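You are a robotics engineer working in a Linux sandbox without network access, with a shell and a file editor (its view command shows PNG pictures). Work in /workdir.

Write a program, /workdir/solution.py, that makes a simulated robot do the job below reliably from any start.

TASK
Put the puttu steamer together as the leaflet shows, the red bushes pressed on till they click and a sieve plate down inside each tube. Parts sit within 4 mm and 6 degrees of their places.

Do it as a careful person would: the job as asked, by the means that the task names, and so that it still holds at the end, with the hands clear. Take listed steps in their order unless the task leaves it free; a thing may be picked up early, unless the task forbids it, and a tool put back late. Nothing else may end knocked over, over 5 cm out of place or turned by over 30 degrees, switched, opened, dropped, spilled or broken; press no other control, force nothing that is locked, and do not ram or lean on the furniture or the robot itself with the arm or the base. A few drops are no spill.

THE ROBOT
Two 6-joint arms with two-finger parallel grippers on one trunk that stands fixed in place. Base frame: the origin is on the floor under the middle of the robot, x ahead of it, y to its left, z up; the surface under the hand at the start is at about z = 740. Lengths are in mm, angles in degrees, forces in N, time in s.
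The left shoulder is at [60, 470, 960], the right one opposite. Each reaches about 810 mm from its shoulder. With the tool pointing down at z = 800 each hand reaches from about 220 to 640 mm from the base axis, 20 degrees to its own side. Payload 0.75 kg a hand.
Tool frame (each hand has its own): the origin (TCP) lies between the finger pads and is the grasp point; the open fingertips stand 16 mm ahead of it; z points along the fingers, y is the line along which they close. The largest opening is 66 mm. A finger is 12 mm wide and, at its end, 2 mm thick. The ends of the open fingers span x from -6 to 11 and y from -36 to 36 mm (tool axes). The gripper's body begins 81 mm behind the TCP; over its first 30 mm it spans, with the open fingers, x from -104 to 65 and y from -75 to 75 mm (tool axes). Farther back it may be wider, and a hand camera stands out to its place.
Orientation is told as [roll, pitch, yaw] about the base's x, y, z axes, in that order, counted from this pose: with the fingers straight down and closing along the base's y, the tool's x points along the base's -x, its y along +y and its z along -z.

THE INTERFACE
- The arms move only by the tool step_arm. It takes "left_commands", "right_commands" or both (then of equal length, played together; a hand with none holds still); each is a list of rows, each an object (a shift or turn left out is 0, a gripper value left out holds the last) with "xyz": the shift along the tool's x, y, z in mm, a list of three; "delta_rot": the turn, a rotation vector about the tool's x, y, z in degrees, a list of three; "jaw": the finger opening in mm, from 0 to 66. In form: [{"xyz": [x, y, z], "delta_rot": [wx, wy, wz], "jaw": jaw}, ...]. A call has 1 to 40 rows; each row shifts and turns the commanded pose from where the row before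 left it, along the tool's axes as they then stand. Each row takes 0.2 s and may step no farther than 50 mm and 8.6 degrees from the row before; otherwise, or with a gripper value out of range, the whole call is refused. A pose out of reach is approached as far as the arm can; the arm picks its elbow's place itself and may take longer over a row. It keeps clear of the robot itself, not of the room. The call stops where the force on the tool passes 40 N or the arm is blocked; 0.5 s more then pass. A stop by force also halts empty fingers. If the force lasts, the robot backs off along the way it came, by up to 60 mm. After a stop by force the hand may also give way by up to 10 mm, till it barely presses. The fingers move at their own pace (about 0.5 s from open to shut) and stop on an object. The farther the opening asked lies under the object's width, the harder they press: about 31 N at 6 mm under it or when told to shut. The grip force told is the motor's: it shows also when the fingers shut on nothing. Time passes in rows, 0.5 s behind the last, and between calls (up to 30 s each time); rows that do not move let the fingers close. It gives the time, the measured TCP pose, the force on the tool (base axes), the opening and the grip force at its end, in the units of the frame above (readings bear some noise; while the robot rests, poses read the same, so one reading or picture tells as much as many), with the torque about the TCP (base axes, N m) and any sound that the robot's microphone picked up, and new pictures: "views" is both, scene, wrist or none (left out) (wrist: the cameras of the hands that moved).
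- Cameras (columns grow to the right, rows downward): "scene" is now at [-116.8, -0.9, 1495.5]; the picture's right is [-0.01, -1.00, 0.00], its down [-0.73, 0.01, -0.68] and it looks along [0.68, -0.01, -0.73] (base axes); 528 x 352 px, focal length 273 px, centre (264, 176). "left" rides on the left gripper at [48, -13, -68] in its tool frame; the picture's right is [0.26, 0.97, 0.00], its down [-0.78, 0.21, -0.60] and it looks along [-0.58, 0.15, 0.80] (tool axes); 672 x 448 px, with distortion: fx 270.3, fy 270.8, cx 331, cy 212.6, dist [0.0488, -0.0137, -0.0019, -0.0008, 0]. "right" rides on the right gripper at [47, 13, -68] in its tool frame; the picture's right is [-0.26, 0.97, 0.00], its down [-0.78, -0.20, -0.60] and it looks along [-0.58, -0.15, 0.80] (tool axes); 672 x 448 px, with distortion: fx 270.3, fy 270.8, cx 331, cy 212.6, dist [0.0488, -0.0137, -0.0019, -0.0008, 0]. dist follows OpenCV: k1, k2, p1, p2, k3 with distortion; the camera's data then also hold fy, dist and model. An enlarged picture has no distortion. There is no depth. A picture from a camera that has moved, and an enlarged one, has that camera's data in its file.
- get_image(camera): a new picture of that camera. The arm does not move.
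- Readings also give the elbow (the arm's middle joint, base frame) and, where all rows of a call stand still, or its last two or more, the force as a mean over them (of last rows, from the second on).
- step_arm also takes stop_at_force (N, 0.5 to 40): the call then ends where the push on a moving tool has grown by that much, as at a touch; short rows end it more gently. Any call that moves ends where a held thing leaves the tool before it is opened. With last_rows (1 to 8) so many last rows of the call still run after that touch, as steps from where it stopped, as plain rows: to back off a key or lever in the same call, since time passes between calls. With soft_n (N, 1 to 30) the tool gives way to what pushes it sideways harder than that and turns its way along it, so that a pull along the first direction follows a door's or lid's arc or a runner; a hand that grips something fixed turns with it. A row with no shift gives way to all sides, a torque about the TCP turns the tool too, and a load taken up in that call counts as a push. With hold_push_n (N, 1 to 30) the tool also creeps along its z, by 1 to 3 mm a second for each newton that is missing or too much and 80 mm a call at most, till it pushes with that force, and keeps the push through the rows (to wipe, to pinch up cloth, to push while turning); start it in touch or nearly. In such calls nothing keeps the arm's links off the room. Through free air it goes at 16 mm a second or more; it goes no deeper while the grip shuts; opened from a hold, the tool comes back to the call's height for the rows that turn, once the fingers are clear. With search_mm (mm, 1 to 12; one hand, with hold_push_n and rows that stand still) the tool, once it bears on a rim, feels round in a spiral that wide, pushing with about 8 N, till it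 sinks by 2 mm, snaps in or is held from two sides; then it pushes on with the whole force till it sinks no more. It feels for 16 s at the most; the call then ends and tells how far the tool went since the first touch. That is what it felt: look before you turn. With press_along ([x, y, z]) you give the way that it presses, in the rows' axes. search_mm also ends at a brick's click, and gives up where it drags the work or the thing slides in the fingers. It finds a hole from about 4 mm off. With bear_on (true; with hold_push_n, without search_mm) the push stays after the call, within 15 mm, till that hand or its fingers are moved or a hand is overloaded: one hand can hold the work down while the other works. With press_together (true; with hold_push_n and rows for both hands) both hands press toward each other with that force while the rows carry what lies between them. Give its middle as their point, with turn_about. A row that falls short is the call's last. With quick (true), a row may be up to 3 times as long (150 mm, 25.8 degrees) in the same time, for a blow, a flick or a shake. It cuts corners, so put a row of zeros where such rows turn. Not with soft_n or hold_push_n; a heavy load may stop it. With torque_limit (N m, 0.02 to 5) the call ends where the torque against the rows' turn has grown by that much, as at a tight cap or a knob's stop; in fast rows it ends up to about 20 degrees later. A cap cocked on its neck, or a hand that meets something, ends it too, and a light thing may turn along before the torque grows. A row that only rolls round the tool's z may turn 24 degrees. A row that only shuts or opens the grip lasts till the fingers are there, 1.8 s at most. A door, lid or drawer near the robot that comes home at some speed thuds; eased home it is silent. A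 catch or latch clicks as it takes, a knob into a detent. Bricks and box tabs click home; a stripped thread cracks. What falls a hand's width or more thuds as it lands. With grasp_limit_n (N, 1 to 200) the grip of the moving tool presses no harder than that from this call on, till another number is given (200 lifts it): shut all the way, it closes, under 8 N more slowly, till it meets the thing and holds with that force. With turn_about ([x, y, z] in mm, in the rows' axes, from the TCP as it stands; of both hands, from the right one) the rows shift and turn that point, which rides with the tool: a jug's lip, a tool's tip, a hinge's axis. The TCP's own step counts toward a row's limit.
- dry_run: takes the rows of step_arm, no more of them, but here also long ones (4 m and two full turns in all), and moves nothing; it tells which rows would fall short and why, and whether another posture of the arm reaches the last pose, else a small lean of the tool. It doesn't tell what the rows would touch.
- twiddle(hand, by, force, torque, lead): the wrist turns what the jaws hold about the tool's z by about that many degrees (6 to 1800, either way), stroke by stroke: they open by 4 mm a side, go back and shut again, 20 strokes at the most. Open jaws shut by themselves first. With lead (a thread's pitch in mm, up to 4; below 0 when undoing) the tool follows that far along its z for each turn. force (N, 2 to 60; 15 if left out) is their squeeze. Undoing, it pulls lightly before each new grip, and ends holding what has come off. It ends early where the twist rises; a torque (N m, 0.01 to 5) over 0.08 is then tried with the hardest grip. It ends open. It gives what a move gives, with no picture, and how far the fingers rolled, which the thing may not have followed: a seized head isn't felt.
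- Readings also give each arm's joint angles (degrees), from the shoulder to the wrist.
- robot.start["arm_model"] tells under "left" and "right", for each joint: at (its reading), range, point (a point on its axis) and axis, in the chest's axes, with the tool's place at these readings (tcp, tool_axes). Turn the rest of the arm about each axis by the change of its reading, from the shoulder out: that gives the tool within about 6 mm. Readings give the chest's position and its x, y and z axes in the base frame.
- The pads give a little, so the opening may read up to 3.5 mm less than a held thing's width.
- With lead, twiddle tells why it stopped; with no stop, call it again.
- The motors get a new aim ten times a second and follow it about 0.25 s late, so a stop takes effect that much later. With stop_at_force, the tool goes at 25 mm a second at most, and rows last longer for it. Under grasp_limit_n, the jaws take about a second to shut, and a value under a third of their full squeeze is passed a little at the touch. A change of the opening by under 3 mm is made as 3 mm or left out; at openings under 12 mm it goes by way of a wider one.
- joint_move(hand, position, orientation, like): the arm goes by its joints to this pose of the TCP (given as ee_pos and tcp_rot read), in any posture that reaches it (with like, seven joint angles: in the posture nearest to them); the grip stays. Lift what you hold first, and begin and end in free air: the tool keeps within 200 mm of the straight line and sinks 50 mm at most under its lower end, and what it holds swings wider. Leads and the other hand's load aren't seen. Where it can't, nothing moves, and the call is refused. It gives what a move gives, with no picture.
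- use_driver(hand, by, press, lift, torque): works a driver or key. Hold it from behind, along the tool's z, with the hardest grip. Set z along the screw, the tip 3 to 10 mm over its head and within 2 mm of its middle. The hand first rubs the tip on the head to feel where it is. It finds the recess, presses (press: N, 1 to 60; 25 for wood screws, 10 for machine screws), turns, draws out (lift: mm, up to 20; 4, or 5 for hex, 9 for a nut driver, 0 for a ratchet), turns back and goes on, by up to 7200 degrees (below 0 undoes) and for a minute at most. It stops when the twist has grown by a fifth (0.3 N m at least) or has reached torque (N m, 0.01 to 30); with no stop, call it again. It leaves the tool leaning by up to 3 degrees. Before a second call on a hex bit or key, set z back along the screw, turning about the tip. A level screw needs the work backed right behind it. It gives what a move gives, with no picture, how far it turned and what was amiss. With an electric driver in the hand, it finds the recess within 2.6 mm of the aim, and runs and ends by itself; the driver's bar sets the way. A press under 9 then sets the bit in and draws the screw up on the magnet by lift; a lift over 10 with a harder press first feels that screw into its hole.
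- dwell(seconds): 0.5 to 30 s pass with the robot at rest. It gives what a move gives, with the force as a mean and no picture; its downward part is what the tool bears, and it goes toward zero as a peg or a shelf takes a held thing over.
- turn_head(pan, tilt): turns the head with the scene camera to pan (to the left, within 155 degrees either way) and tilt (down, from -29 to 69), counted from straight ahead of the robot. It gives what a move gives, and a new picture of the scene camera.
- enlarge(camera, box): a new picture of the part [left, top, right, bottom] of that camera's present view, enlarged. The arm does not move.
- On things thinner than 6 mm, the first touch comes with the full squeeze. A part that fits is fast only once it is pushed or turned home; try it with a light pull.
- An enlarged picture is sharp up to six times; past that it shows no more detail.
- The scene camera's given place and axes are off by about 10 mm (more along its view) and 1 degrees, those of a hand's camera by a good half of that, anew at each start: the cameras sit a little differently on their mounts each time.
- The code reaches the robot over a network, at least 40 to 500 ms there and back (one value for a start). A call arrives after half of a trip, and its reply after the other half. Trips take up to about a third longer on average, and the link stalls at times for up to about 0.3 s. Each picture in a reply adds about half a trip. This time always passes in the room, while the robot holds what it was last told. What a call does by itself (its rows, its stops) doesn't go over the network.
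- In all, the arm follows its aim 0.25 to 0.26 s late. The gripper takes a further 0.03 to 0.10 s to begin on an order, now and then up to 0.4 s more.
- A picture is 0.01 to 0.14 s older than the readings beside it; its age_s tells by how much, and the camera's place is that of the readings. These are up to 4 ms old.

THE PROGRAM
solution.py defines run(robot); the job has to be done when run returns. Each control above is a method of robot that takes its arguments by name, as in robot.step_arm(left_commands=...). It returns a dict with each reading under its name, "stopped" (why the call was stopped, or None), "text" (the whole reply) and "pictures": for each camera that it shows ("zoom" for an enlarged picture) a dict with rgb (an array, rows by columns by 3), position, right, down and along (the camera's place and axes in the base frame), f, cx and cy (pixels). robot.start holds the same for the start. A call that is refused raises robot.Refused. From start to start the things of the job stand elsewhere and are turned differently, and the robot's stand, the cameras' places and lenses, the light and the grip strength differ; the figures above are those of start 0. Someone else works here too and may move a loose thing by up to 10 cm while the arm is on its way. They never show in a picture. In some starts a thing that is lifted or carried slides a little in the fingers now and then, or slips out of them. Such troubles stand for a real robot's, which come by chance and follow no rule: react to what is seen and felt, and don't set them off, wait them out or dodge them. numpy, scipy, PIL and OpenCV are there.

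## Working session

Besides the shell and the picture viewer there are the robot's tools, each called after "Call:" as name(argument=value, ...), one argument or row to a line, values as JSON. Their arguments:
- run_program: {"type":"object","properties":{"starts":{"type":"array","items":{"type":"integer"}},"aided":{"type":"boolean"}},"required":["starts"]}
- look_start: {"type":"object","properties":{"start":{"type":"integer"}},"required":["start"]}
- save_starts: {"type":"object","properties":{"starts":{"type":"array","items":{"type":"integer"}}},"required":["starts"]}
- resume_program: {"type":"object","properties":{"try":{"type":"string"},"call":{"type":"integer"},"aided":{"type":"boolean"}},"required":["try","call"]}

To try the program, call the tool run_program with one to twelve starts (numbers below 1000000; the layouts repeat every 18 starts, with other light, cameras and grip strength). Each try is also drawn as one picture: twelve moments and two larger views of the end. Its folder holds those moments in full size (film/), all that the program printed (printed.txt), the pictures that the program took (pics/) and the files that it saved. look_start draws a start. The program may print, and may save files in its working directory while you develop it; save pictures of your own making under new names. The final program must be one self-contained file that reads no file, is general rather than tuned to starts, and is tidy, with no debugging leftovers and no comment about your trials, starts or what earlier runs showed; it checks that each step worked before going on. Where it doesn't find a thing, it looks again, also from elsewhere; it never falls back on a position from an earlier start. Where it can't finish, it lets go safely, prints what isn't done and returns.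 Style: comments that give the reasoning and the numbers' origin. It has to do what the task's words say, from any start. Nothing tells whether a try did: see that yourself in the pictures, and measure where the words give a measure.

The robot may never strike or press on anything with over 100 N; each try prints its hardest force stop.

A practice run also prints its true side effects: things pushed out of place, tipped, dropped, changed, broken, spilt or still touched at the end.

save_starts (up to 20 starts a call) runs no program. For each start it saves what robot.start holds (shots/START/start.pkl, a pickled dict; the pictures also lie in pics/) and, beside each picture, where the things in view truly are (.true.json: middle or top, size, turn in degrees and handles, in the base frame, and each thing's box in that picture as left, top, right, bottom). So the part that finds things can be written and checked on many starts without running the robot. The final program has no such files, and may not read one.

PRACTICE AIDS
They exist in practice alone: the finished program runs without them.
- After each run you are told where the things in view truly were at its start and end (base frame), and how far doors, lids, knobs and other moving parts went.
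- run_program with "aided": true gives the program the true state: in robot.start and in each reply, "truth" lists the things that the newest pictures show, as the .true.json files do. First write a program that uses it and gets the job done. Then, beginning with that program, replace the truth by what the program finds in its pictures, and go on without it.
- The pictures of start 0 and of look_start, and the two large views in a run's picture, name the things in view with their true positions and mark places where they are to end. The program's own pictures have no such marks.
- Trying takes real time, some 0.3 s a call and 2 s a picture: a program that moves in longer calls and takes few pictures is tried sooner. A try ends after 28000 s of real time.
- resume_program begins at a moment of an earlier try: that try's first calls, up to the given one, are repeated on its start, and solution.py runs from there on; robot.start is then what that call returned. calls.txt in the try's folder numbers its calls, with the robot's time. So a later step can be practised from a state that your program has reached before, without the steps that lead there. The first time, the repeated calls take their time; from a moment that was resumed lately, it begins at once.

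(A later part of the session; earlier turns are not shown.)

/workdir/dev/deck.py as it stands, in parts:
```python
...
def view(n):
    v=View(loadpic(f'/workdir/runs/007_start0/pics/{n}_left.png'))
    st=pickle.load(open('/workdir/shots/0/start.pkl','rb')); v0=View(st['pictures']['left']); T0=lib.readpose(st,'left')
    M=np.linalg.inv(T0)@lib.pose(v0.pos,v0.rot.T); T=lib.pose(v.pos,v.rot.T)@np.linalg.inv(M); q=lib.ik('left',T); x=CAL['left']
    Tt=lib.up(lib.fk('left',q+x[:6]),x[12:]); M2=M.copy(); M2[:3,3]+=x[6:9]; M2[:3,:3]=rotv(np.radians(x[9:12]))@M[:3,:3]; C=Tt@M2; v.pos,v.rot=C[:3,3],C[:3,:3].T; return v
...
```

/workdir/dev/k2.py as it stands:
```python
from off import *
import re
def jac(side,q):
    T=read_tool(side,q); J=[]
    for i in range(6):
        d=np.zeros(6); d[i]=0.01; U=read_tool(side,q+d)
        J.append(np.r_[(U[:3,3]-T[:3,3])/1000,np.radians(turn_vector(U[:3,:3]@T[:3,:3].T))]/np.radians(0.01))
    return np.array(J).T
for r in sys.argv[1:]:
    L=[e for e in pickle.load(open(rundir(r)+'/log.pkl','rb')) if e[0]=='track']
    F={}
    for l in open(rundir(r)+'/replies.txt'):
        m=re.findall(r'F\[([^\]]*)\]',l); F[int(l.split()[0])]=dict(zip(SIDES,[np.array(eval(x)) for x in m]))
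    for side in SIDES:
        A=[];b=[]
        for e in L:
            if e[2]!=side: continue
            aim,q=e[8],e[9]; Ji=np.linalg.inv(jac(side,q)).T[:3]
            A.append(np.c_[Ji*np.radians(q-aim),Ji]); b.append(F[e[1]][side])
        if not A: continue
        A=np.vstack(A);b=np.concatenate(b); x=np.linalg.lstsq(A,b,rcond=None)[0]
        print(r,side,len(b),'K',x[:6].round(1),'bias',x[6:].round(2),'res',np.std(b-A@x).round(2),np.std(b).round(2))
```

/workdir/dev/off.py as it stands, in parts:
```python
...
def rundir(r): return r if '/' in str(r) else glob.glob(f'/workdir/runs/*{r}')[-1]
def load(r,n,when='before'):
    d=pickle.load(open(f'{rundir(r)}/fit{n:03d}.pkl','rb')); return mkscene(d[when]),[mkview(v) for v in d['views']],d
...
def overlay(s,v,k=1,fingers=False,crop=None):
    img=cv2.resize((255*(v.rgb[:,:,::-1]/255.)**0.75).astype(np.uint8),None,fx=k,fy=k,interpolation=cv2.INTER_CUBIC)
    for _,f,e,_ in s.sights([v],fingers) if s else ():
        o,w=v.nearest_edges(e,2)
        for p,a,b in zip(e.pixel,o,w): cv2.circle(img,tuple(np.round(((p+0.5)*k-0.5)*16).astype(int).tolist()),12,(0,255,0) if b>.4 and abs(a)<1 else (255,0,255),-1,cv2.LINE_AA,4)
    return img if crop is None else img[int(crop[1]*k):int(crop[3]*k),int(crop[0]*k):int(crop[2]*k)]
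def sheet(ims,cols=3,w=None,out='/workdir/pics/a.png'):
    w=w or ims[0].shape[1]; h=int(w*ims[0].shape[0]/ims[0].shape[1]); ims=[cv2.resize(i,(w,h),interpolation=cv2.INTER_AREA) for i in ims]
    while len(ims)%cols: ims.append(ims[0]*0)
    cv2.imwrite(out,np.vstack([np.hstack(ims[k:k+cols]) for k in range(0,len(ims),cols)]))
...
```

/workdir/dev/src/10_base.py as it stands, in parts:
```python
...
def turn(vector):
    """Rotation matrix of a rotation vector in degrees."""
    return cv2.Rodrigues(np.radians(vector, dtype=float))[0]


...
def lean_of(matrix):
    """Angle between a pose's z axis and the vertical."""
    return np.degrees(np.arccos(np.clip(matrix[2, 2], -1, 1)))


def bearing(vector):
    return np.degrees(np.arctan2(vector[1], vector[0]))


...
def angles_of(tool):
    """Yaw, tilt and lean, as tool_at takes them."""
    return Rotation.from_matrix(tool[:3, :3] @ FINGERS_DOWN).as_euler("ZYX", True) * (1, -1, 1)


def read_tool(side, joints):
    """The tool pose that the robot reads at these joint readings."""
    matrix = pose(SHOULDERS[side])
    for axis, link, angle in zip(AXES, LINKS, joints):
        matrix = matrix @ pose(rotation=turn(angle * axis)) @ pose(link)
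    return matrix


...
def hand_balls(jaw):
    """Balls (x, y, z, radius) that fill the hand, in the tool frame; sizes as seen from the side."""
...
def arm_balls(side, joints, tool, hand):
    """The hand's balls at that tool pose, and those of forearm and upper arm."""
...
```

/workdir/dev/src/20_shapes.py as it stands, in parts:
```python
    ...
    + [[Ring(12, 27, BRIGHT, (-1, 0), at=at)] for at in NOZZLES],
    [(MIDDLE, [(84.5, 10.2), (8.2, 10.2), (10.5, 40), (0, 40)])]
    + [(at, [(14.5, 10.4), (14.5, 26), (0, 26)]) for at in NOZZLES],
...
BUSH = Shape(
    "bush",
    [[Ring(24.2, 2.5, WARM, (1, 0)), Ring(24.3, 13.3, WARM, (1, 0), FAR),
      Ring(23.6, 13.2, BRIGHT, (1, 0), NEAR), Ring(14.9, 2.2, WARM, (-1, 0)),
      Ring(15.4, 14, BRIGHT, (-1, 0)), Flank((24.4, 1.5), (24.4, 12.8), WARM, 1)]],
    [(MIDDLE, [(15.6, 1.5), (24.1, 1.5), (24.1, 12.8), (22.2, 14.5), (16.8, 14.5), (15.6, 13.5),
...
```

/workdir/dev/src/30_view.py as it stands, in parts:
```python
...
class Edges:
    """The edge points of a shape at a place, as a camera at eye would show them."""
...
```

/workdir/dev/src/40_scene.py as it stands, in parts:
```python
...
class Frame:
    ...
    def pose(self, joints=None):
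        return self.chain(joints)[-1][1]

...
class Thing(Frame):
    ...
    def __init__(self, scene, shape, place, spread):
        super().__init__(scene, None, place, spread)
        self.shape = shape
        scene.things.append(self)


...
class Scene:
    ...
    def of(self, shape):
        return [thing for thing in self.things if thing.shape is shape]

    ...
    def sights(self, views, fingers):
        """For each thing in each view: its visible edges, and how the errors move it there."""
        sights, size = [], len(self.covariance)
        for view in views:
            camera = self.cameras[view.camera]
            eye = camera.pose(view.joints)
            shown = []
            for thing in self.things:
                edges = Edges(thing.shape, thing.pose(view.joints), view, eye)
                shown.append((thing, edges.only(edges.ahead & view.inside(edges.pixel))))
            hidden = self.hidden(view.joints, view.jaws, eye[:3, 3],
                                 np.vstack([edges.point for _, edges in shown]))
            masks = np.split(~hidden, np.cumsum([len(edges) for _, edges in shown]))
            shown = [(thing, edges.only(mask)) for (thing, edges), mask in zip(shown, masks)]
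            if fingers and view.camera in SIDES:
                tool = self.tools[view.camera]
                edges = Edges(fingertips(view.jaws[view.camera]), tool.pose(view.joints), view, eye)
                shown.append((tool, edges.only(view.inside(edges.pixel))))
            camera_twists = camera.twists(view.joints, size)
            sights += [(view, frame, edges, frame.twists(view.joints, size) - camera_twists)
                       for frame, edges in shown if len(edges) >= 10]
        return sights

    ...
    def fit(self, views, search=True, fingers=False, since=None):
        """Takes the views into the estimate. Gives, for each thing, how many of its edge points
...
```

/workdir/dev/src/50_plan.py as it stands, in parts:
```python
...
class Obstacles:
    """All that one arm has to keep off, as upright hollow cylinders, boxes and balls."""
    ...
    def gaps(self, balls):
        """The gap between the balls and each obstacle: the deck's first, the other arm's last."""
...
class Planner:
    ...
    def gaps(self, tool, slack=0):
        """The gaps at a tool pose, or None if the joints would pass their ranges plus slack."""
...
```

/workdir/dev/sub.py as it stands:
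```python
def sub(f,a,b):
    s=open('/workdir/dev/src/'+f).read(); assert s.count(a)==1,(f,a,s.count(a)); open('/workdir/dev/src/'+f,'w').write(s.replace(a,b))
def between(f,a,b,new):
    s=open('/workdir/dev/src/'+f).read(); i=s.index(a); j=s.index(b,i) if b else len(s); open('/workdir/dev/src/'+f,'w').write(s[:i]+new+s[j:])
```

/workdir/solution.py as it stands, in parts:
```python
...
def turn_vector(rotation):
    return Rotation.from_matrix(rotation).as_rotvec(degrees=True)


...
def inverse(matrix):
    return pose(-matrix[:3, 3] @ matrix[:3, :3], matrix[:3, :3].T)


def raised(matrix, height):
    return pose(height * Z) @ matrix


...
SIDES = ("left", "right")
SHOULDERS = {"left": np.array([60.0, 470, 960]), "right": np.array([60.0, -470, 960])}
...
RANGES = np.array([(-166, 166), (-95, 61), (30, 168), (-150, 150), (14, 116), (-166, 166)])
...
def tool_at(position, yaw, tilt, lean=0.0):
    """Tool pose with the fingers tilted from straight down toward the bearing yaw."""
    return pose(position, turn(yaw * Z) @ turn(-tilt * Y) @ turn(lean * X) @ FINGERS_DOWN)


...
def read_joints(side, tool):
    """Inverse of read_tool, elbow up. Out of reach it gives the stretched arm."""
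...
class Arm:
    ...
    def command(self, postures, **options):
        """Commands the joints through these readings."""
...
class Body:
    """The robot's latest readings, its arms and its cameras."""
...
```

Call:
run_program(
  starts=[0,1,3,4],
  aided=true,
)

```text
start 0: the program ran to its end; ended at 269 s after 209 calls; force stops 0; side effects: puttu bush1 is still touched; picture: runs/022_start0/film.png
truly, at the start (base frame, mm): steamer pot middle [428.0, -15.0, 780.0], turned -97.0 degrees; nozzle lid middle [437.0, 246.0, 762.0], turned -6.0 degrees; puttu tube middle [633.0, -431.0, 803.0], turned -139.0 degrees; sieve plate middle [602.0, -107.0, 797.0], turned -65.0 degrees; vented cap middle [423.0, -475.0, 760.0], turned -76.0 degrees; puttu tube middle [489.0, -278.0, 803.0], turned 39.0 degrees; sieve plate middle [398.0, -309.0, 797.0], turned 66.0 degrees; vented cap middle [434.0, -184.0, 760.0], turned -171.0 degrees; puttu tube middle [308.0, -447.0, 803.0], turned -180.0 degrees; sieve plate middle [260.0, -289.0, 797.0], turned 99.0 degrees; vented cap middle [251.0, -45.0, 760.0], turned 167.0 degrees; rubber bush middle [230.0, 175.0, 747.0], turned -178.0 degrees; rubber bush middle [265.0, 52.0, 747.0], turned 95.0 degrees; rubber bush middle [267.0, 408.0, 747.0], turned 168.0 degrees; leaflet middle [667.0, 292.0, 873.0], turned -85.0 degrees
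truly, at the end (base frame, mm): steamer pot middle [428.0, -15.0, 780.0], turned -97.0 degrees; nozzle lid middle [429.0, -16.0, 834.0], turned -13.0 degrees; puttu tube middle [633.0, -431.0, 803.0], turned -139.0 degrees; sieve plate middle [602.0, -107.0, 797.0], turned -65.0 degrees; vented cap middle [423.0, -475.0, 760.0], turned -76.0 degrees; puttu tube middle [489.0, -278.0, 803.0], turned 39.0 degrees; sieve plate middle [398.0, -309.0, 797.0], turned 66.0 degrees; vented cap middle [434.0, -184.0, 760.0], turned -171.0 degrees; puttu tube middle [308.0, -447.0, 803.0], turned -180.0 degrees; sieve plate middle [260.0, -289.0, 797.0], turned 99.0 degrees; vented cap middle [251.0, -45.0, 760.0], turned 167.0 degrees; rubber bush middle [230.0, 175.0, 747.0], turned -178.0 degrees; rubber bush middle [266.0, 49.0, 795.0], turned 95.0 degrees; rubber bush middle [267.0, 408.0, 747.0], turned 168.0 degrees
EXC Trouble('the left arm cannot set the bush down as it holds it')
cpu 19 calls 209

start 1: the program ran to its end; ended at 306 s after 237 calls; force stops 1, the hardest at 42 N; side effects: puttu lid is still touched; puttu bush0 is still touched; picture: runs/022_start1/film.png
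truly, at the start (base frame, mm): steamer pot middle [416.0, 87.0, 780.0], turned 179.0 degrees; nozzle lid middle [498.0, 375.0, 762.0], turned -68.0 degrees; puttu tube middle [495.0, -125.0, 803.0], turned 176.0 degrees; sieve plate middle [628.0, -74.0, 797.0], turned -87.0 degrees; vented cap middle [264.0, -11.0, 760.0], turned -108.0 degrees; puttu tube middle [615.0, 13.0, 803.0], turned -100.0 degrees; sieve plate middle [431.0, -208.0, 797.0], turned -53.0 degrees; vented cap middle [279.0, -148.0, 760.0], turned -103.0 degrees; puttu tube middle [588.0, -250.0, 803.0], turned -6.0 degrees; sieve plate middle [509.0, -309.0, 797.0], turned -171.0 degrees; vented cap middle [232.0, -293.0, 760.0], turned -88.0 degrees; rubber bush middle [275.0, 173.0, 747.0], turned -57.0 degrees; rubber bush middle [323.0, 321.0, 747.0], turned -83.0 degrees; rubber bush middle [277.0, 433.0, 747.0], turned -81.0 degrees
truly, at the end (base frame, mm): steamer pot middle [424.0, 83.0, 780.0], turned 175.0 degrees; nozzle lid middle [425.0, 82.0, 834.0], turned -107.0 degrees; puttu tube middle [495.0, -125.0, 803.0], turned 176.0 degrees; sieve plate middle [628.0, -74.0, 797.0], turned -87.0 degrees; vented cap middle [264.0, -11.0, 760.0], turned -108.0 degrees; puttu tube middle [615.0, 13.0, 803.0], turned -100.0 degrees; sieve plate middle [431.0, -208.0, 797.0], turned -53.0 degrees; vented cap middle [279.0, -148.0, 760.0], turned -103.0 degrees; puttu tube middle [588.0, -250.0, 803.0], turned -6.0 degrees; sieve plate middle [509.0, -309.0, 797.0], turned -171.0 degrees; vented cap middle [232.0, -293.0, 760.0], turned -88.0 degrees; rubber bush middle [470.0, 68.0, 834.0], turned 178.0 degrees; rubber bush middle [323.0, 321.0, 747.0], turned -83.0 degrees; rubber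 bush middle [277.0, 433.0, 747.0], turned -81.0 degrees; leaflet middle [736.0, 316.0, 873.0], turned -93.0 degrees
EXC Trouble('the left arm stopped: stopped in row 2 (left hand): the force on the tool passed its limit at 42 N (the readings are from after the stop); the commanded pose is now the measured one')
cpu 19 calls 237

start 3: the program ran to its end; ended at 436 s after 332 calls; force stops 0; side effects: none; picture: runs/022_start3/film.png
truly, at the start (base frame, mm): steamer pot middle [380.0, 67.0, 780.0], turned 101.0 degrees; nozzle lid middle [430.0, 333.0, 762.0], turned -21.0 degrees; puttu tube middle [617.0, -10.0, 803.0], turned -162.0 degrees; sieve plate middle [453.0, -354.0, 797.0], turned 4.0 degrees; vented cap middle [495.0, -149.0, 760.0], turned -166.0 degrees; puttu tube middle [387.0, -157.0, 803.0], turned -150.0 degrees; sieve plate middle [322.0, -258.0, 797.0], turned -27.0 degrees; vented cap middle [513.0, -263.0, 760.0], turned -19.0 degrees; puttu tube middle [717.0, -130.0, 803.0], turned 32.0 degrees; sieve plate middle [257.0, -379.0, 797.0], turned 4.0 degrees; vented cap middle [343.0, -403.0, 760.0], turned -23.0 degrees; rubber bush middle [272.0, 220.0, 747.0], turned 8.0 degrees; rubber bush middle [273.0, 294.0, 747.0], turned 105.0 degrees; rubber bush middle [236.0, 405.0, 747.0], turned 24.0 degrees; leaflet middle [700.0, 278.0, 873.0], turned -97.0 degrees
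truly, at the end (base frame, mm): steamer pot middle [383.0, 63.0, 780.0], turned 100.0 degrees; nozzle lid middle [384.0, 62.0, 834.0], turned -54.0 degrees; puttu tube middle [617.0, -10.0, 803.0], turned -162.0 degrees; sieve plate middle [453.0, -354.0, 797.0], turned 4.0 degrees; vented cap middle [495.0, -149.0, 760.0], turned -166.0 degrees; puttu tube middle [387.0, -157.0, 803.0], turned -150.0 degrees; sieve plate middle [322.0, -258.0, 797.0], turned -27.0 degrees; vented cap middle [513.0, -263.0, 760.0], turned -19.0 degrees; puttu tube middle [717.0, -130.0, 803.0], turned 32.0 degrees; sieve plate middle [257.0, -379.0, 797.0], turned 4.0 degrees; vented cap middle [343.0, -403.0, 760.0], turned -23.0 degrees; rubber bush middle [389.0, 15.0, 832.0], turned -30.0 degrees; rubber bush middle [422.0, 90.0, 832.0], turned 159.0 degrees; rubber bush middle [236.0, 405.0, 747.0], turned 24.0 degrees
EXC Trouble('the left arm stopped: out of reach')
cpu 23 calls 332

start 4: the program ran to its end; ended at 315 s after 257 calls; force stops 0; side effects: none; picture: runs/022_start4/film.png
truly, at the start (base frame, mm): steamer pot middle [348.0, 41.0, 780.0], turned -179.0 degrees; nozzle lid middle [466.0, 278.0, 762.0], turned -71.0 degrees; puttu tube middle [601.0, -253.0, 803.0], turned -70.0 degrees; sieve plate middle [440.0, -106.0, 797.0], turned -160.0 degrees; vented cap middle [321.0, -119.0, 760.0], turned -66.0 degrees; puttu tube middle [692.0, -279.0, 803.0], turned -76.0 degrees; sieve plate middle [332.0, -352.0, 797.0], turned 153.0 degrees; vented cap middle [396.0, -267.0, 760.0], turned 98.0 degrees; puttu tube middle [532.0, -114.0, 803.0], turned -160.0 degrees; sieve plate middle [486.0, -275.0, 797.0], turned 34.0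 degrees; vented cap middle [255.0, -228.0, 760.0], turned 171.0 degrees; rubber bush middle [540.0, 13.0, 747.0], turned 80.0 degrees; rubber bush middle [276.0, 348.0, 747.0], turned 148.0 degrees; rubber bush middle [444.0, 475.0, 747.0], turned -127.0 degrees
truly, at the end (base frame, mm): steamer pot middle [357.0, 37.0, 780.0], turned 175.0 degrees; nozzle lid middle [358.0, 36.0, 834.0], turned -108.0 degrees; puttu tube middle [601.0, -253.0, 803.0], turned -70.0 degrees; sieve plate middle [440.0, -106.0, 797.0], turned -160.0 degrees; vented cap middle [321.0, -119.0, 760.0], turned -66.0 degrees; puttu tube middle [692.0, -279.0, 803.0], turned -76.0 degrees; sieve plate middle [332.0, -352.0, 797.0], turned 153.0 degrees; vented cap middle [396.0, -267.0, 760.0], turned 98.0 degrees; puttu tube middle [532.0, -114.0, 803.0], turned -160.0 degrees; sieve plate middle [486.0, -275.0, 797.0], turned 34.0 degrees; vented cap middle [255.0, -228.0, 760.0], turned 171.0 degrees; rubber bush middle [403.0, 22.0, 832.0], turned 146.0 degrees; rubber bush middle [277.0, 437.0, 747.0], turned 141.0 degrees; rubber bush middle [444.0, 475.0, 747.0], turned -127.0 degrees
EXC Trouble('the bush is not where it was')
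cpu 21 calls 257
```

```bash
cd /workdir/runs; for s in 1 3 4; do echo == $s; sed -n '/route lid/,$p' 022_start$s/debug.txt | grep -v '^  ' | cut -c1-230; done; echo; sed -n '/route lid/,$p' 022_start0/debug.txt | grep -v '^  '| cut -c1-200
```

```text
== 1
[100] route lid [499. 374.] 0.1 left 12 None
[106] fit23 lid err[-0.4 -0.9 -0.2] true tilt 0 foot [740.0, 784.0] lean 0.1 z 739.7 | leaflet:0.45/31 *lid:0.96/348
[126] width 19.3 off [ 0.3   0.31 -0.67]
[135] fit24 lid err[-1.3 -0.7 -0.3] true tilt 1 foot [785.0, 833.0] lean 1.0 z 786.6 | leaflet:0.32/31 *lid:0.74/282
[140] fit25 lid err[ 0.1 -0.6  0. ] true tilt 1 foot [862.0, 910.0] lean 1.0 z 863.9 | *lid:0.66/283
[157] rests at -0.0
[167] fit26 lid err[ 0.  -0.2 -0.2] true tilt 0 foot [812.0, 856.0] lean 0.1 z 811.7 | *lid:0.90/345 pot:0.43/28
[167] sits [ 1.01 -1.24 -0.19] 0.1
[167] route bush [276. 172.] 5.9 left 0 None
[173] fit27 bush err[-0.3 -0.6  0.8] true tilt 0 foot [740.0, 755.0] lean 0.2 z 740.2 | *bush:0.87/308 pot:0.12/67
[189] width 45.2 off [ 1.14  0.17 -0.64]
[198] fit28 bush err[ 1.  -0.6 -0.5] true tilt 1 foot [786.0, 801.0] lean 4.2 z 784.9 | *bush:0.58/272 pot:0.04/47
[203] fit29 bush err[ 0.6 -0.7 -1.4] true tilt 4 foot [895.0, 914.0] lean 1.0 z 895.0 | *bush:0.47/254
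[224] rests at -1.7
[226] press e [ 1.2 -1.  -1.8] rot [-0.1 -0.2  0.1] F [-1.8, 1.1, 5.3] T [-0.04, -0.01, 0.01] w 47.4 
[227] press e [ 1.2 -1.  -1.8] rot [-0.1 -0.2  0.1] F [0.2, 0.2, 7.2] T [0.15, 0.15, 0.02] w 47.4 
[228] press e [ 1.7 -1.4 -2. ] rot [-0.3 -0.5  0. ] F [-1.2, -0.1, 13.1] T [0.2, 0.2, 0.05] w 47.4 
[229] press e [ 3.  -2.1 -1.9] rot [-0.4 -0.7  0. ] F [-0.9, 0.5, 17.2] T [0.29, 0.24, 0.03] w 47.4 
[230] press e [ 3.7 -2.8 -2.4] rot [-0.9 -1.   0. ] F [-1.1, -0.3, 19.6] T [0.48, 0.29, 0.06] w 47.4 
[231] press e [ 4.2 -3.3 -2.3] rot [-1.1 -1.2 -0. ] F [-1.6, 1.6, 22.2] T [0.59, 0.36, 0.09] w 47.5 
[232] press e [ 4.8 -3.8 -1.8] rot [-1.3 -1.4  0.1] F [-2.2, 3.0, 24.3] T [0.7, 0.45, 0.08] w 47.5 
[233] press e [ 5.6 -4.7 -1.7] rot [-1.6 -1.7  0.1] F [-3.1, 2.9, 27.8] T [0.76, 0.52, 0.08] w 47.5 
[234] press e [ 6.6 -5.3 -1.5] rot [-1.9 -2.1  0.1] F [-4.3, 2.9, 29.7] T [0.87, 0.52, 0.12] w 47.5 
[235] press e [ 7.3 -6.2 -1.7] rot [-2.1 -2.3  0.1] F [-4.7, 2.8, 33.0] T [0.96, 0.57, 0.18] w 47.5 
[236] press e [ 7.6 -6.5 -1.7] rot [-2.2 -2.4  0.2] F [-9.0, 7.8, 34.4] T [1.02, 0.61, 0.18] w 47.5 
[237] >> stops so far: 1, the hardest at 42 N
[237] >> stopped in row 2 (left hand): the force on the tool passed its limit at 42 N (the readings are from after the stop); the commanded pose is now the measured one
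[237] Traceback (most recent call last):
<run_path>.Trouble: the left arm stopped: stopped in row 2 (left hand): the force on the tool passed its limit at 42 N (the readings are from after the stop); the commanded pose is now the measured one

== 3
[100] route lid [424. 333.] 0.1 left 12 None
[106] fit23 lid err[ 0.7 -0.8 -0.5] true tilt 0 foot [740.0, 784.0] lean 0.0 z 739.4 | leaflet:0.47/36 *lid:0.91/366
[127] width 19.4 off [ 0.11  0.4  -1.07]
[136] fit24 lid err[ 0.3 -1.2  0.3] true tilt 1 foot [784.0, 831.0] lean 0.6 z 785.2 | leaflet:0.44/36 *lid:0.64/242 tube:0.24/21
[141] fit25 lid err[ 0.1 -0.2  0.4] true tilt 1 foot [862.0, 910.0] lean 0.9 z 864.3 | *lid:0.62/245 tube:0.25/60
[159] rests at 0.0
[169] fit26 lid err[-0.1 -0.5 -0.1] true tilt 0 foot [812.0, 856.0] lean 0.0 z 811.8 | *lid:0.80/340
[169] sits [ 0.97 -1.43 -0.1 ] 0.0
[169] route bush [266. 220.] 5.7 left 0 None
[175] fit27 bush err[ 0.6 -0.3  0.7] true tilt 0 foot [740.0, 755.0] lean 0.2 z 740.1 | *bush:0.84/290 pot:0.11/57
[191] width 45.1 off [ 0.83 -0.29  0.68]
[200] fit28 bush err[ 1.4 -1.3 -1.8] true tilt 0 foot [786.0, 801.0] lean 3.8 z 783.6 | *bush:0.65/231 pot:0.19/47
[205] fit29 bush err[ 0.7 -0.8 -0.3] true tilt 3 foot [892.0, 909.0] lean 0.8 z 892.1 | *bush:0.48/267
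[220] rests at 8.2
[222] press e [-0.4  0.2  4.1] rot [0.1 0.1 0. ] F [-5.2, 8.1, -1.6] T [-0.13, -0.15, 0.01] w 47.0 
[223] press e [-0.1 -0.5  4. ] rot [ 0.  -0.1  0. ] F [-3.7, 5.3, 0.6] T [0.1, -0.01, 0.01] w 47.0 
[224] press e [ 0.8 -1.9  3.5] rot [-0.3 -0.2  0. ] F [1.0, 0.9, 4.6] T [0.19, 0.12, -0.02] w 47.0 
[225] press e [ 1.3 -2.3  1.7] rot [-0.5 -0.3  0. ] F [-1.0, 1.5, 4.4] T [0.23, 0.13, 0.02] w 47.0 
[226] press e [ 1.1 -2.  -1. ] rot [-0.5 -0.3 -0. ] F [-0.7, 2.5, 8.5] T [0.23, 0.26, 0.0] w 47.0 
[227] press e [ 1.7 -2.3 -3. ] rot [-0.6 -0.4 -0.1] F [2.9, -2.2, 13.6] T [0.32, 0.32, -0.01] w 47.0 
[228] press e [ 2.1 -2.6 -3.8] rot [-0.8 -0.6 -0.1] F [0.8, -1.1, 17.3] T [0.34, 0.39, 0.03] w 46.7 
[229] >> heard: snap
[229] press e [ 1.8 -3.1 -4.8] rot [-1.  -0.6 -0.1] F [0.0, 1.8, 18.6] T [0.36, 0.61, -0.03] w 46.7 
[230] press e [ 2.2 -4.1 -5.8] rot [-1.4 -0.7 -0. ] F [1.2, 0.7, 21.6] T [0.42, 0.53, -0.03] w 46.7 
[231] press e [ 2.8 -5.  -5.8] rot [-1.8 -1.  -0.1] F [-1.0, 1.2, 24.1] T [0.48, 0.55, -0.02] w 46.7 
[232] press e [ 3.  -6.7 -5.9] rot [-2.2 -1.2 -0.2] F [-1.6, 0.9, 25.5] T [0.47, 0.44, -0.03] w 46.7 
[233] press e [ 3.9 -8.4 -6.1] rot [-2.6 -1.4 -0.2] F [-4.4, 4.7, 24.6] T [0.45, 0.5, 0.0] w 47.0 
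[234] press e [ 4.  -8.9 -5.7] rot [-2.8 -1.5 -0.2] F [3.0, -3.6, 9.1] T [0.18, 0.23, -0.01] w 47.0 
[244] fit30 bush err[ 2.5 -3.  -1.3] true tilt 0 foot [824.0, 839.0] lean 2.6 z 823.2 | leaflet:0.33/24 *bush:0.73/257 lid:0.41/264 pot:0.14/14
[244] sits [-0.64 -1.76  0.81] 2.6
[244] route bush [267. 294.] 6.0 left 0 None
[250] fit31 bush err[ 2.1 -3.8  0.7] true tilt 0 foot [740.0, 755.0] lean 0.3 z 740.1 | leaflet:0.48/23 *bush:0.83/300 lid:0.47/29 pot:0.17/24
[266] width 44.6 off [ 0.59  0.24 -0.87]
[275] fit32 bush err[ 3.5 -3.1 -2.2] true tilt 0 foot [786.0, 801.0] lean 3.6 z 783.2 | leaflet:0.43/14 *bush:0.54/251 pot:0.20/12
[280] fit33 bush err[ 2.5 -2.3 -1.9] true tilt 3 foot [889.0, 907.0] lean 1.7 z 888.5 | *bush:0.45/309
[295] rests at 11.0
[297] press e [ 1.2 -0.3 -0.1] rot [-0.2 -0.2  0.1] F [0.3, 0.5, 9.3] T [0.1, 0.23, -0.07] w 46.7 ['stopped', 'text', 'truth', 'pictures']
[298] press e [ 2.8 -2.  -1.1] rot [-0.6 -0.7  0. ] F [-2.4, 4.6, 17.4] T [0.08, 0.32, -0.05] w 46.7 ['stopped', 'text', 'truth', 'pictures']
[299] >> heard: snap
[299] press e [ 4.8 -3.8 -3.5] rot [-1.1 -1.2 -0.2] F [-3.0, 6.3, 31.3] T [0.38, 0.39, -0.12] w 47.0 ['stopped', 'text', 'heard', 'truth', 'pictures']
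[301] press e [ 4.6 -3.7 -3.1] rot [-1.1 -1.3 -0.2] F [-1.8, 3.1, 1.3] T [-0.07, -0.08, -0.05] w 46.7 ['stopped', 'text', 'truth', 'pictures']
[311] fit34 bush err[ 2.2 -3.3 -1. ] true tilt 0 foot [824.0, 839.0] lean 2.1 z 823.4 | bush:0.16/204 *bush:0.54/298 lid:0.15/297
[311] sits [-1.6  -3.82  1.18] 2.1
[311] route bush [229. 405.] 9.9 left 12 None
[317] fit35 bush err[ 3.1 -5.3  0.7] true tilt 0 foot [740.0, 755.0] lean 0.2 z 740.1 | *bush:0.76/293
[332] >> left hand out of reach, approached as far as the arm can: row 1 (row 1: the arm would meet the robot's body; short by 4.0 mm and 0.0 degrees)
[332] Traceback (most recent call last):
<run_path>.Trouble: the left arm stopped: out of reach

== 4
[100] route lid [461. 277.] 0.1 left 12 None
[106] fit23 lid err[-0.5  0.4 -0.6] true tilt 0 foot [740.0, 784.0] lean 0.1 z 739.6 | *lid:0.90/330
[127] width 19.2 off [-1.5   0.16 -1.19]
[136] fit24 lid err[-0.4  0.2 -0.4] true tilt 0 foot [784.0, 830.0] lean 0.5 z 784.8 | bush:0.00/36 *lid:0.59/196
[141] fit25 lid err[0.4 0.2 0.1] true tilt 2 foot [862.0, 913.0] lean 1.5 z 865.3 | *lid:0.61/203 cap:0.18/44
[162] rests at -0.7
[172] fit26 lid err[ 0.2  0.9 -0.4] true tilt 0 foot [812.0, 856.0] lean 0.2 z 811.8 | *lid:0.83/279 tube:0.46/48
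[172] sits [ 1.16 -1.06 -0.38] 0.2
[172] route bush [535.  13.] 15.7 left 45 None
[178] fit27 bush err[-0.6  1.3 -0.1] true tilt 0 foot [740.0, 755.0] lean 0.0 z 739.6 | *bush:0.96/170
[194] width 44.8 off [ 0.19 -0.59 -1.13]
[203] fit28 bush err[-0.3  1.  -0.8] true tilt 0 foot [784.0, 800.0] lean 1.5 z 783.9 | *bush:0.43/200
[208] fit29 bush err[ 0.9 -0.4 -0.5] true tilt 2 foot [887.0, 904.0] lean 2.0 z 887.2 | leaflet:0.46/50 *bush:0.38/127
[227] rests at 3.0
[229] press e [ 0.6 -0.8  2.6] rot [-0.2 -0.3  0. ] F [-0.8, 2.2, 4.1] T [-0.02, -0.02, 0.07] w 47.4 
[230] press e [ 0.7 -1.2  2.6] rot [-0.5 -0.3  0.2] F [-1.8, 3.5, 5.5] T [0.01, 0.04, 0.15] w 47.4 
[231] press e [ 1.  -1.6  2.7] rot [-0.9 -0.4  0.3] F [-2.8, 4.7, 8.0] T [0.05, 0.04, 0.17] w 47.4 
[232] press e [ 2.  -2.4  2.4] rot [-1.1 -0.7  0.3] F [-3.8, 4.8, 8.7] T [0.08, 0.09, 0.15] w 47.4 
[233] press e [ 2.9 -3.4  2.2] rot [-1.3 -1.1  0.1] F [-4.8, 6.4, 13.1] T [0.07, 0.05, 0.11] w 47.4 
[234] press e [ 4.1 -4.2  2.2] rot [-1.5 -1.5  0.1] F [-5.2, 8.4, 15.9] T [0.09, 0.05, 0.16] w 47.4 
[235] press e [ 4.7 -4.6  1.9] rot [-1.6 -1.8  0. ] F [-5.9, 9.8, 18.3] T [0.11, 0.0, 0.09] w 47.4 
[236] press e [ 5.4 -5.2  2. ] rot [-1.7 -2.1  0. ] F [-7.3, 12.5, 20.8] T [0.15, -0.01, 0.14] w 47.4 
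[237] >> heard: snap
[237] press e [ 6.5 -6.3  0.7] rot [-2.  -2.3  0.1] F [-6.7, 12.0, 21.7] T [0.15, 0.04, 0.09] w 47.4 
[238] press e [ 7.5 -6.8  0.6] rot [-2.  -2.6 -0.1] F [-7.2, 13.7, 25.4] T [0.28, 0.05, 0.13] w 47.4 
[239] press e [ 8.4 -7.6  0.5] rot [-2.  -2.9 -0.2] F [-8.6, 15.1, 26.8] T [0.33, -0.02, 0.13] w 47.4 
[240] press e [ 9.3 -9.7  0.5] rot [-2.4 -3.2 -0.5] F [-8.7, 14.3, 28.5] T [0.52, -0.05, 0.21] w 47.4 
[241] press e [ 9.5 -9.7  0.8] rot [-2.3 -3.2 -0.7] F [-3.5, 4.1, 5.4] T [0.05, -0.22, 0.05] w 47.4 
[251] fit30 bush err[ 2.5 -1.   0.6] true tilt 0 foot [824.0, 839.0] lean 0.4 z 825.2 | *bush:0.08/94 lid:0.12/75
[251] sits [-0.27 -5.26  3.09] 0.4
[251] route bush [271. 347.] 5.7 left 0 None
[257] fit31 bush err[  6.9 -92.9   0.5] true tilt 0 foot [740.0, 755.0] lean 0.1 z 740.1 | *bush:0.00/306
[257] Traceback (most recent call last):
<run_path>.Trouble: the bush is not where it was


[112] route lid [440. 243.] 0.4 left 24 None
[118] fit26 lid err[ 0.9  0.1 -0.4] true tilt 0 foot [740.0, 784.0] lean 0.0 z 739.6 | leaflet:0.42/66 *lid:0.96/281
[138] width 19.2 off [ 0.38 -0.65 -1.48]
[147] fit27 lid err[ 0.6 -0.4 -0.8] true tilt 1 foot [784.0, 831.0] lean 0.7 z 785.2 | *lid:0.62/275 leaflet:0.16/19
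[152] fit28 lid err[0.2 0.4 0.1] true tilt 1 foot [863.0, 909.0] lean 0.5 z 864.1 | *lid:0.67/254
[168] rests at -0.2
[178] fit29 lid err[-0.1 -0.3 -0.3] true tilt 0 foot [812.0, 856.0] lean 0.2 z 811.6 | *lid:0.89/316 pot:0.45/20
[178] sits [ 0.82 -1.33 -0.32] 0.2
[178] route bush [268.  49.] 11.9 left 24 None
[184] fit30 bush err[0.4 0.2 0.6] true tilt 0 foot [740.0, 755.0] lean 0.2 z 740.0 | *bush:0.88/267
[200] width 44.3 off [ 1.4  -2.01 -0.26]
[209] fit31 bush err[ 0.6  0.8 -1.3] true tilt 1 foot [787.0, 803.0] lean 1.2 z 786.1 | *bush:0.46/315
[209] Traceback (most recent call last):
<run_path>.Trouble: the left arm cannot set the bush down as it holds it
```

```bash
cd /workdir/dev; cat > t1.py <<'E'
from off import *
ims=[]
for r,n in (('022_start3',28),('022_start3',29),('022_start4',29)):
    s,vs,d=load(r,n,'after')
    ims.append(overlay(s,vs[0],2,crop=(180,40,516,264))); ims.append(cv2.resize(overlay(s,vs[1],2),(672,448)))
sheet(ims,2)
E
python3 t1.py; cat > k3.py <<'E'
from off import *
exec(open('k2.py').read().split('for r in sys')[0].split('import re')[1])
for r in ('022_start1','022_start3','022_start4'):
    L=[e for e in pickle.load(open(rundir(r)+'/log.pkl','rb')) if e[0]=='wrench' and e[3] is not None][:11]
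    tau=np.array([jac(e[2],e[4]).T@np.r_[e[5],e[6]] for e in L]); d=np.array([np.radians(e[4]-e[3]) for e in L])
    print(r,'q',L[0][4],'K',[round(np.polyfit(d[:,i],tau[:,i],1)[0],1) for i in range(6)],'range deg',np.degrees(np.ptp(d,axis=0)),'tau',tau[-1])
E
python3 k3.py
```

```text
022_start1 q [  46.74   46.89   59.03   -5.64   69.77 -119.57] K [np.float64(194.9), np.float64(208.8), np.float64(319.5), np.float64(67.0), np.float64(90.9), np.float64(8.1)] range deg [0.07 3.83 0.65 0.15 1.39 0.26] tau [  0.29 -17.06  -6.24  -0.53   2.67   0.04]
022_start3 q [ 54.97  49.46  51.47  -0.04  79.15 -25.22] K [np.float64(185.6), np.float64(312.3), np.float64(207.4), np.float64(58.1), np.float64(-78.7), np.float64(4.1)] range deg [0.07 2.78 0.99 0.32 1.05 0.33] tau [  0.48 -13.64  -6.6    0.25   0.75  -0.02]
022_start4 q [ 68.1   37.72  89.44 -64.59  46.69 101.89] K [np.float64(-107.3), np.float64(183.9), np.float64(412.3), np.float64(56.0), np.float64(139.8), np.float64(15.5)] range deg [0.05 3.56 0.35 1.19 1.34 1.03] tau [ -1.16 -12.45  -2.78  -1.32   3.79  -0.17]
```

View /workdir/pics/a.png

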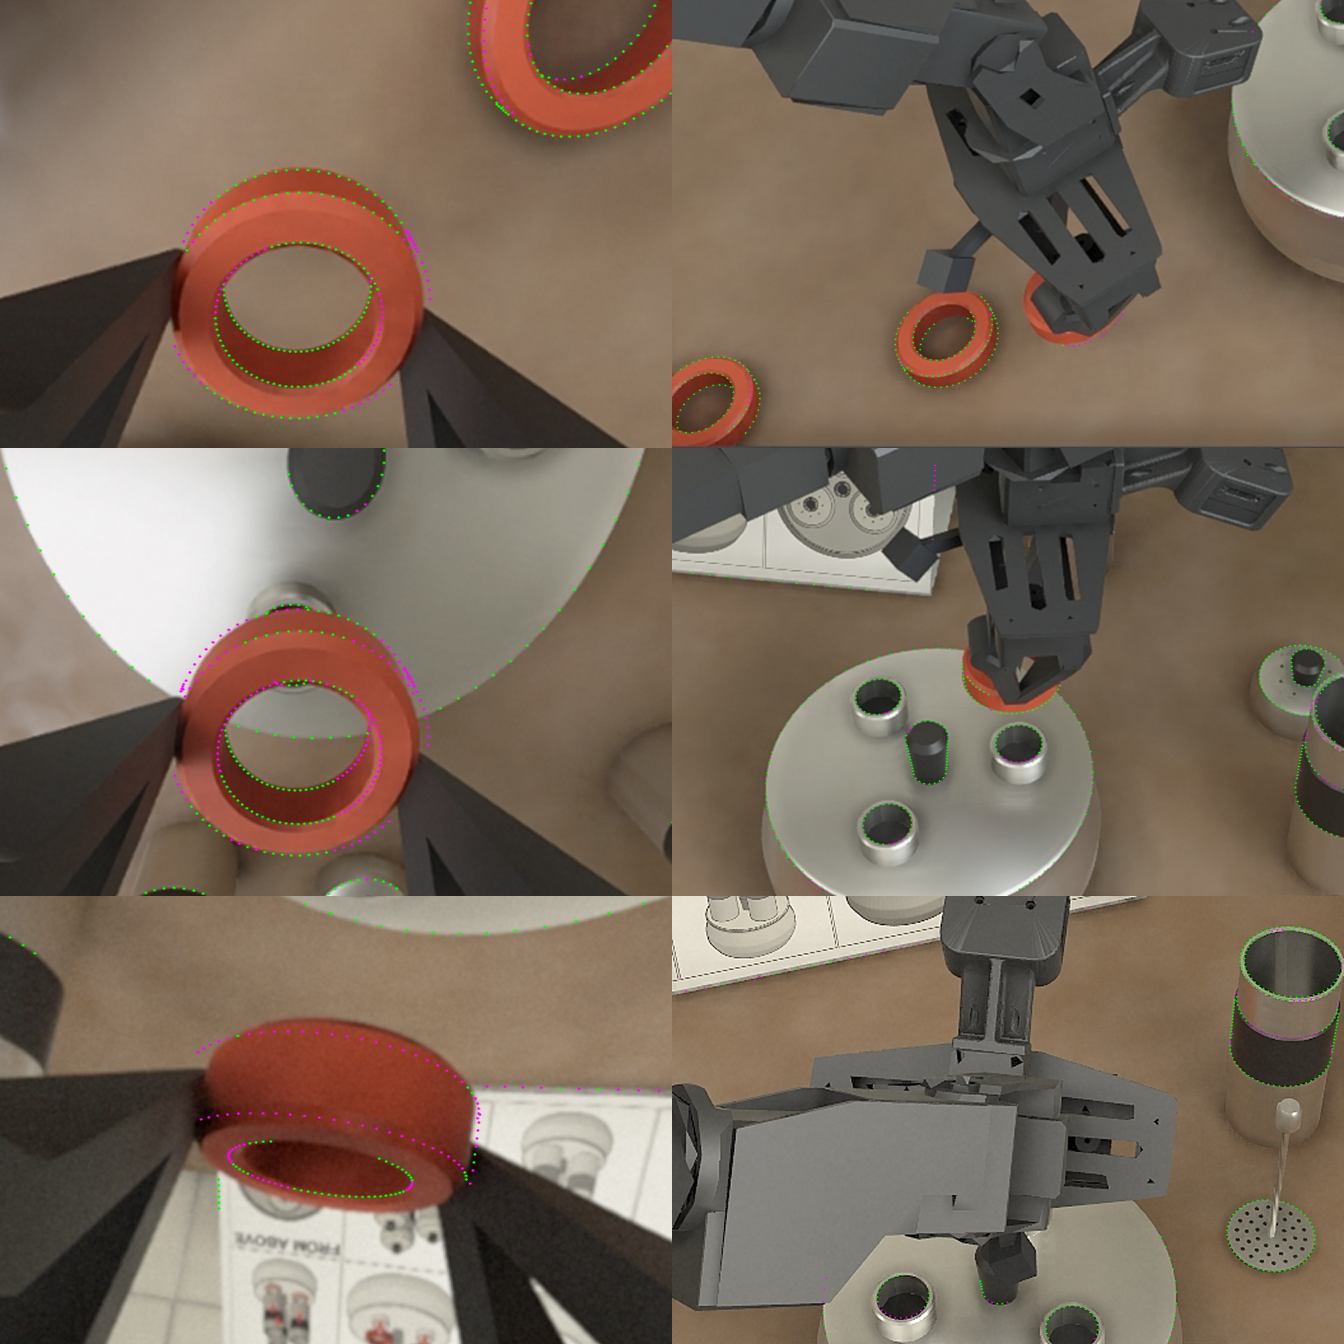

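```bash
cd /workdir/dev; cat > e1.py <<'E'
from sub import *
sub('40_scene.py',"        self.shape = shape\n","        self.shape, self.squash = shape, np.eye(4)\n")
sub('40_scene.py',"Edges(thing.shape, thing.pose(view.joints), view, eye)","Edges(thing.shape, thing.pose(view.joints) @ thing.squash, view, eye)")
sub('20_shapes.py',"[(84.5, 10.2), (8.2, 10.2),","[(84.5, 6), (84.5, 10.2), (8.2, 11.5),")
E
python3 e1.py; cat > t2.py <<'E'
from off import *
for r,n in (('022_start3',28),('022_start3',29),('022_start4',29),('022_start4',28),('022_start1',29),('022_start3',33),('022_start0',31)):
    out=[]
    for sx,sy in ((1,1),(1,.96),(1,.94),(1.02,.96),(1.02,.94),(1.04,.96),(1.04,.94),(1.06,.94)):
        s,vs,d=load(r,n,'before'); b=[t for t in s.of(BUSH) if t.parent is s.grips['left']][0]
        b.local=b.local@pose(rotation=turn(bearing(b.local[1,:2])*Z-90*Z)); b.squash=np.diag([sx,sy,1,1])
        c=s.fit(vs)[b]; out.append(f"{c[1]/c[0]:.2f}({lean_of(b.pose(vs[0].joints)):.1f})")
    print(r,n,vs[0].jaws['left'],*out)
s,vs,d=load('022_start3',35,'after')
L=[e for e in pickle.load(open(rundir('022_start3')+'/log.pkl','rb')) if e[0]=='track'][-3:]
o=Obstacles(s,vs[0].joints,vs[0].jaws,'left')
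for e in L:
    for q in (e[8],e[9]): T=read_tool('left',q); B=arm_balls('left',q,T,hand_balls(60))[:-8]; g=[o.gaps(b[None])[0] for b in B]; print(T[:3,3],angles_of(T),round(min(g),1),np.argmin(g),len(B),B[np.argmin(g)])
E
python3 t2.py
```

```text
022_start3 28 44.6 0.58(3.8) 0.83(3.2) 0.82(2.9) 0.85(2.6) 0.77(2.2) 0.78(1.9) 0.71(1.8) 0.65(1.8)
022_start3 29 44.6 0.47(0.8) 0.70(1.2) 0.73(1.5) 0.64(1.3) 0.68(2.0) 0.55(1.4) 0.54(2.1) 0.41(2.0)
022_start4 29 44.4 0.36(2.1) 0.50(1.9) 0.49(2.0) 0.47(2.1) 0.50(2.2) 0.42(1.9) 0.45(1.6) 0.41(1.3)
022_start4 28 44.4 0.43(1.3) 0.55(0.7) 0.53(1.1) 0.53(0.5) 0.53(1.0) 0.39(0.6) 0.42(0.6) 0.40(0.7)
022_start1 29 44.8 0.48(0.9) 0.52(2.0) 0.51(2.4) 0.52(1.8) 0.55(2.1) 0.45(1.8) 0.48(2.7) 0.41(3.1)
022_start3 33 43.7 0.46(1.8) 0.63(2.0) 0.73(1.8) 0.60(3.0) 0.68(2.7) 0.59(3.8) 0.65(3.6) 0.62(4.6)
022_start0 31 44.3 0.47(1.1) 0.65(1.0) 0.70(1.4) 0.59(0.7) 0.65(0.8) 0.49(0.2) 0.55(0.6) 0.38(1.3)
[237.03 403.83 768.11] [-164.27   10.76    0.92] 35.9 40 108 [220.36 440.67 799.14   9.5 ]
[237.3 404.  768.8] [-164.1   10.6    1. ] 35.9 40 108 [220.42 440.8  799.77   9.5 ]
[235.45 404.41 765.26] [-164.17   10.98    0.79] 33.9 64 108 [218.61 466.36 852.86  14.  ]
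[235.8 404.6 766.3] [-164.    11.     0.8] 34.5 64 108 [218.8  466.52 853.88  14.  ]
[236.38 403.8  762.74] [-164.33   10.82    0.83] 33.7 64 108 [219.46 465.79 850.29  14.  ]
[237.1 403.5 766. ] [-164.2   10.6    0.9] 35.1 64 108 [219.67 465.45 853.48  14.  ]
```

```bash
cd /workdir/dev; cat > x/dry.py <<'E'
import re,pickle
def run(robot):
    body=Body(robot); rng=np.random.default_rng(1); out=[]
    for side in SIDES:
        arm=body.arms[side]; sg=1 if side=='left' else -1
        start=tool_at((300,sg*400,1000),0,0); arm.command([read_joints(side,start)])
        for n in range(260):
            p=np.array([rng.uniform(200,275),sg*rng.uniform(30,620),rng.choice([751,773])]); yaw=bearing(p-SHOULDERS[side])+rng.uniform(-165,165); tilt=rng.choice([0,12,24,35,45])
            T=tool_at(p,yaw,tilt); q=read_joints(side,T)
            if not (np.abs(q-RANGES.mean(1))<np.ptp(RANGES,axis=1)/2).all(): continue
            away=pose((90,0,130))@T; qa=read_joints(side,away); q0=read_joints(side,arm.aim)
            ways=[read_tool(side,q0+(qa-q0)*k/4) for k in range(1,5)]+[raised(T,130),T]
            rows=[];A=arm.aim
            for B in ways: m=inverse(A)@B; rows.append({'xyz':m[:3,3].tolist(),'delta_rot':turn_vector(m[:3,:3]).tolist()}); A=B
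            try: r=robot.dry_run(**{side+'_commands':rows}); out.append((side,T,r['text']))
            except robot.Refused as e: out.append((side,T,'REF '+str(e)))
    pickle.dump(out,open('dry.pkl','wb')); print(len(out))
E
cat src/[1-8]* x/dry.py rec.py > ../solution.py
```

```text
(no output)
```

Call:
run_program(
  starts=[3],
  aided=true,
)

```text
start 3: the program ran to its end; ended at 61 s after 340 calls; force stops 0; side effects: none; picture: runs/023_start3/film.png
truly, at the start (base frame, mm): steamer pot middle [380.0, 67.0, 780.0], turned 101.0 degrees; nozzle lid middle [430.0, 333.0, 762.0], turned -21.0 degrees; puttu tube middle [617.0, -10.0, 803.0], turned -162.0 degrees; sieve plate middle [453.0, -354.0, 797.0], turned 4.0 degrees; vented cap middle [495.0, -149.0, 760.0], turned -166.0 degrees; puttu tube middle [387.0, -157.0, 803.0], turned -150.0 degrees; sieve plate middle [322.0, -258.0, 797.0], turned -27.0 degrees; vented cap middle [513.0, -263.0, 760.0], turned -19.0 degrees; puttu tube middle [717.0, -130.0, 803.0], turned 32.0 degrees; sieve plate middle [257.0, -379.0, 797.0], turned 4.0 degrees; vented cap middle [343.0, -403.0, 760.0], turned -23.0 degrees; rubber bush middle [272.0, 220.0, 747.0], turned 8.0 degrees; rubber bush middle [273.0, 294.0, 747.0], turned 105.0 degrees; rubber bush middle [236.0, 405.0, 747.0], turned 24.0 degrees; leaflet middle [700.0, 278.0, 873.0], turned -97.0 degrees
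truly, at the end (base frame, mm): steamer pot middle [380.0, 67.0, 780.0], turned 101.0 degrees; nozzle lid middle [430.0, 333.0, 762.0], turned -21.0 degrees; puttu tube middle [617.0, -10.0, 803.0], turned -162.0 degrees; sieve plate middle [453.0, -354.0, 797.0], turned 4.0 degrees; vented cap middle [495.0, -149.0, 760.0], turned -166.0 degrees; puttu tube middle [387.0, -157.0, 803.0], turned -150.0 degrees; sieve plate middle [322.0, -258.0, 797.0], turned -27.0 degrees; vented cap middle [513.0, -263.0, 760.0], turned -19.0 degrees; puttu tube middle [717.0, -130.0, 803.0], turned 32.0 degrees; sieve plate middle [257.0, -379.0, 797.0], turned 4.0 degrees; vented cap middle [343.0, -403.0, 760.0], turned -23.0 degrees; rubber bush middle [272.0, 220.0, 747.0], turned 8.0 degrees; rubber bush middle [273.0, 294.0, 747.0], turned 105.0 degrees; rubber bush middle [236.0, 405.0, 747.0], turned 24.0 degrees; leaflet middle [700.0, 278.0, 873.0], turned -97.0 degrees
335
cpu 1 calls 340
```

```bash
cd /workdir/dev; python3 -c "
import pickle,collections,re
D=pickle.load(open('../runs/023_start3/dry.pkl','rb'))
for k,v in collections.Counter(re.sub(r'-?[\d.]+','#',d[2]) for d in D).most_common(8): print(v,k[:420])
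"
```

```text
157 every row is in reach
63 right hand would fall short: row # (row #: the arm would meet the robot's body; short by # mm and # degrees; no clear posture reaches the last pose from here; it does with the tool turned by [#, #, #] degrees about the base axes)
58 left hand would fall short: row # (row #: the arm would meet the robot's body; short by # mm and # degrees; no clear posture reaches the last pose from here; it does with the tool turned by [#, #, #] degrees about the base axes)
31 left hand would fall short: row # (row #: the arm would meet the robot's body; short by # mm and # degrees; no clear posture reaches the last pose from here)
23 right hand would fall short: row # (row #: the arm would meet the robot's body; short by # mm and # degrees; no clear posture reaches the last pose from here)
1 left hand would fall short: row # (row #: joint # at its end (# is at the shoulder); short by # mm and # degrees; no clear posture reaches the last pose from here; it does with the tool turned by [#, #, #] degrees about the base axes)
1 right hand would fall short: row #, # (row #: the arm would meet the robot's body; short by # mm and # degrees; no clear posture reaches the last pose from here)
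1 right hand would fall short: row # (row #: the arm would meet the robot's body; short by # mm and # degrees; another posture of the arm reaches the last pose)
```

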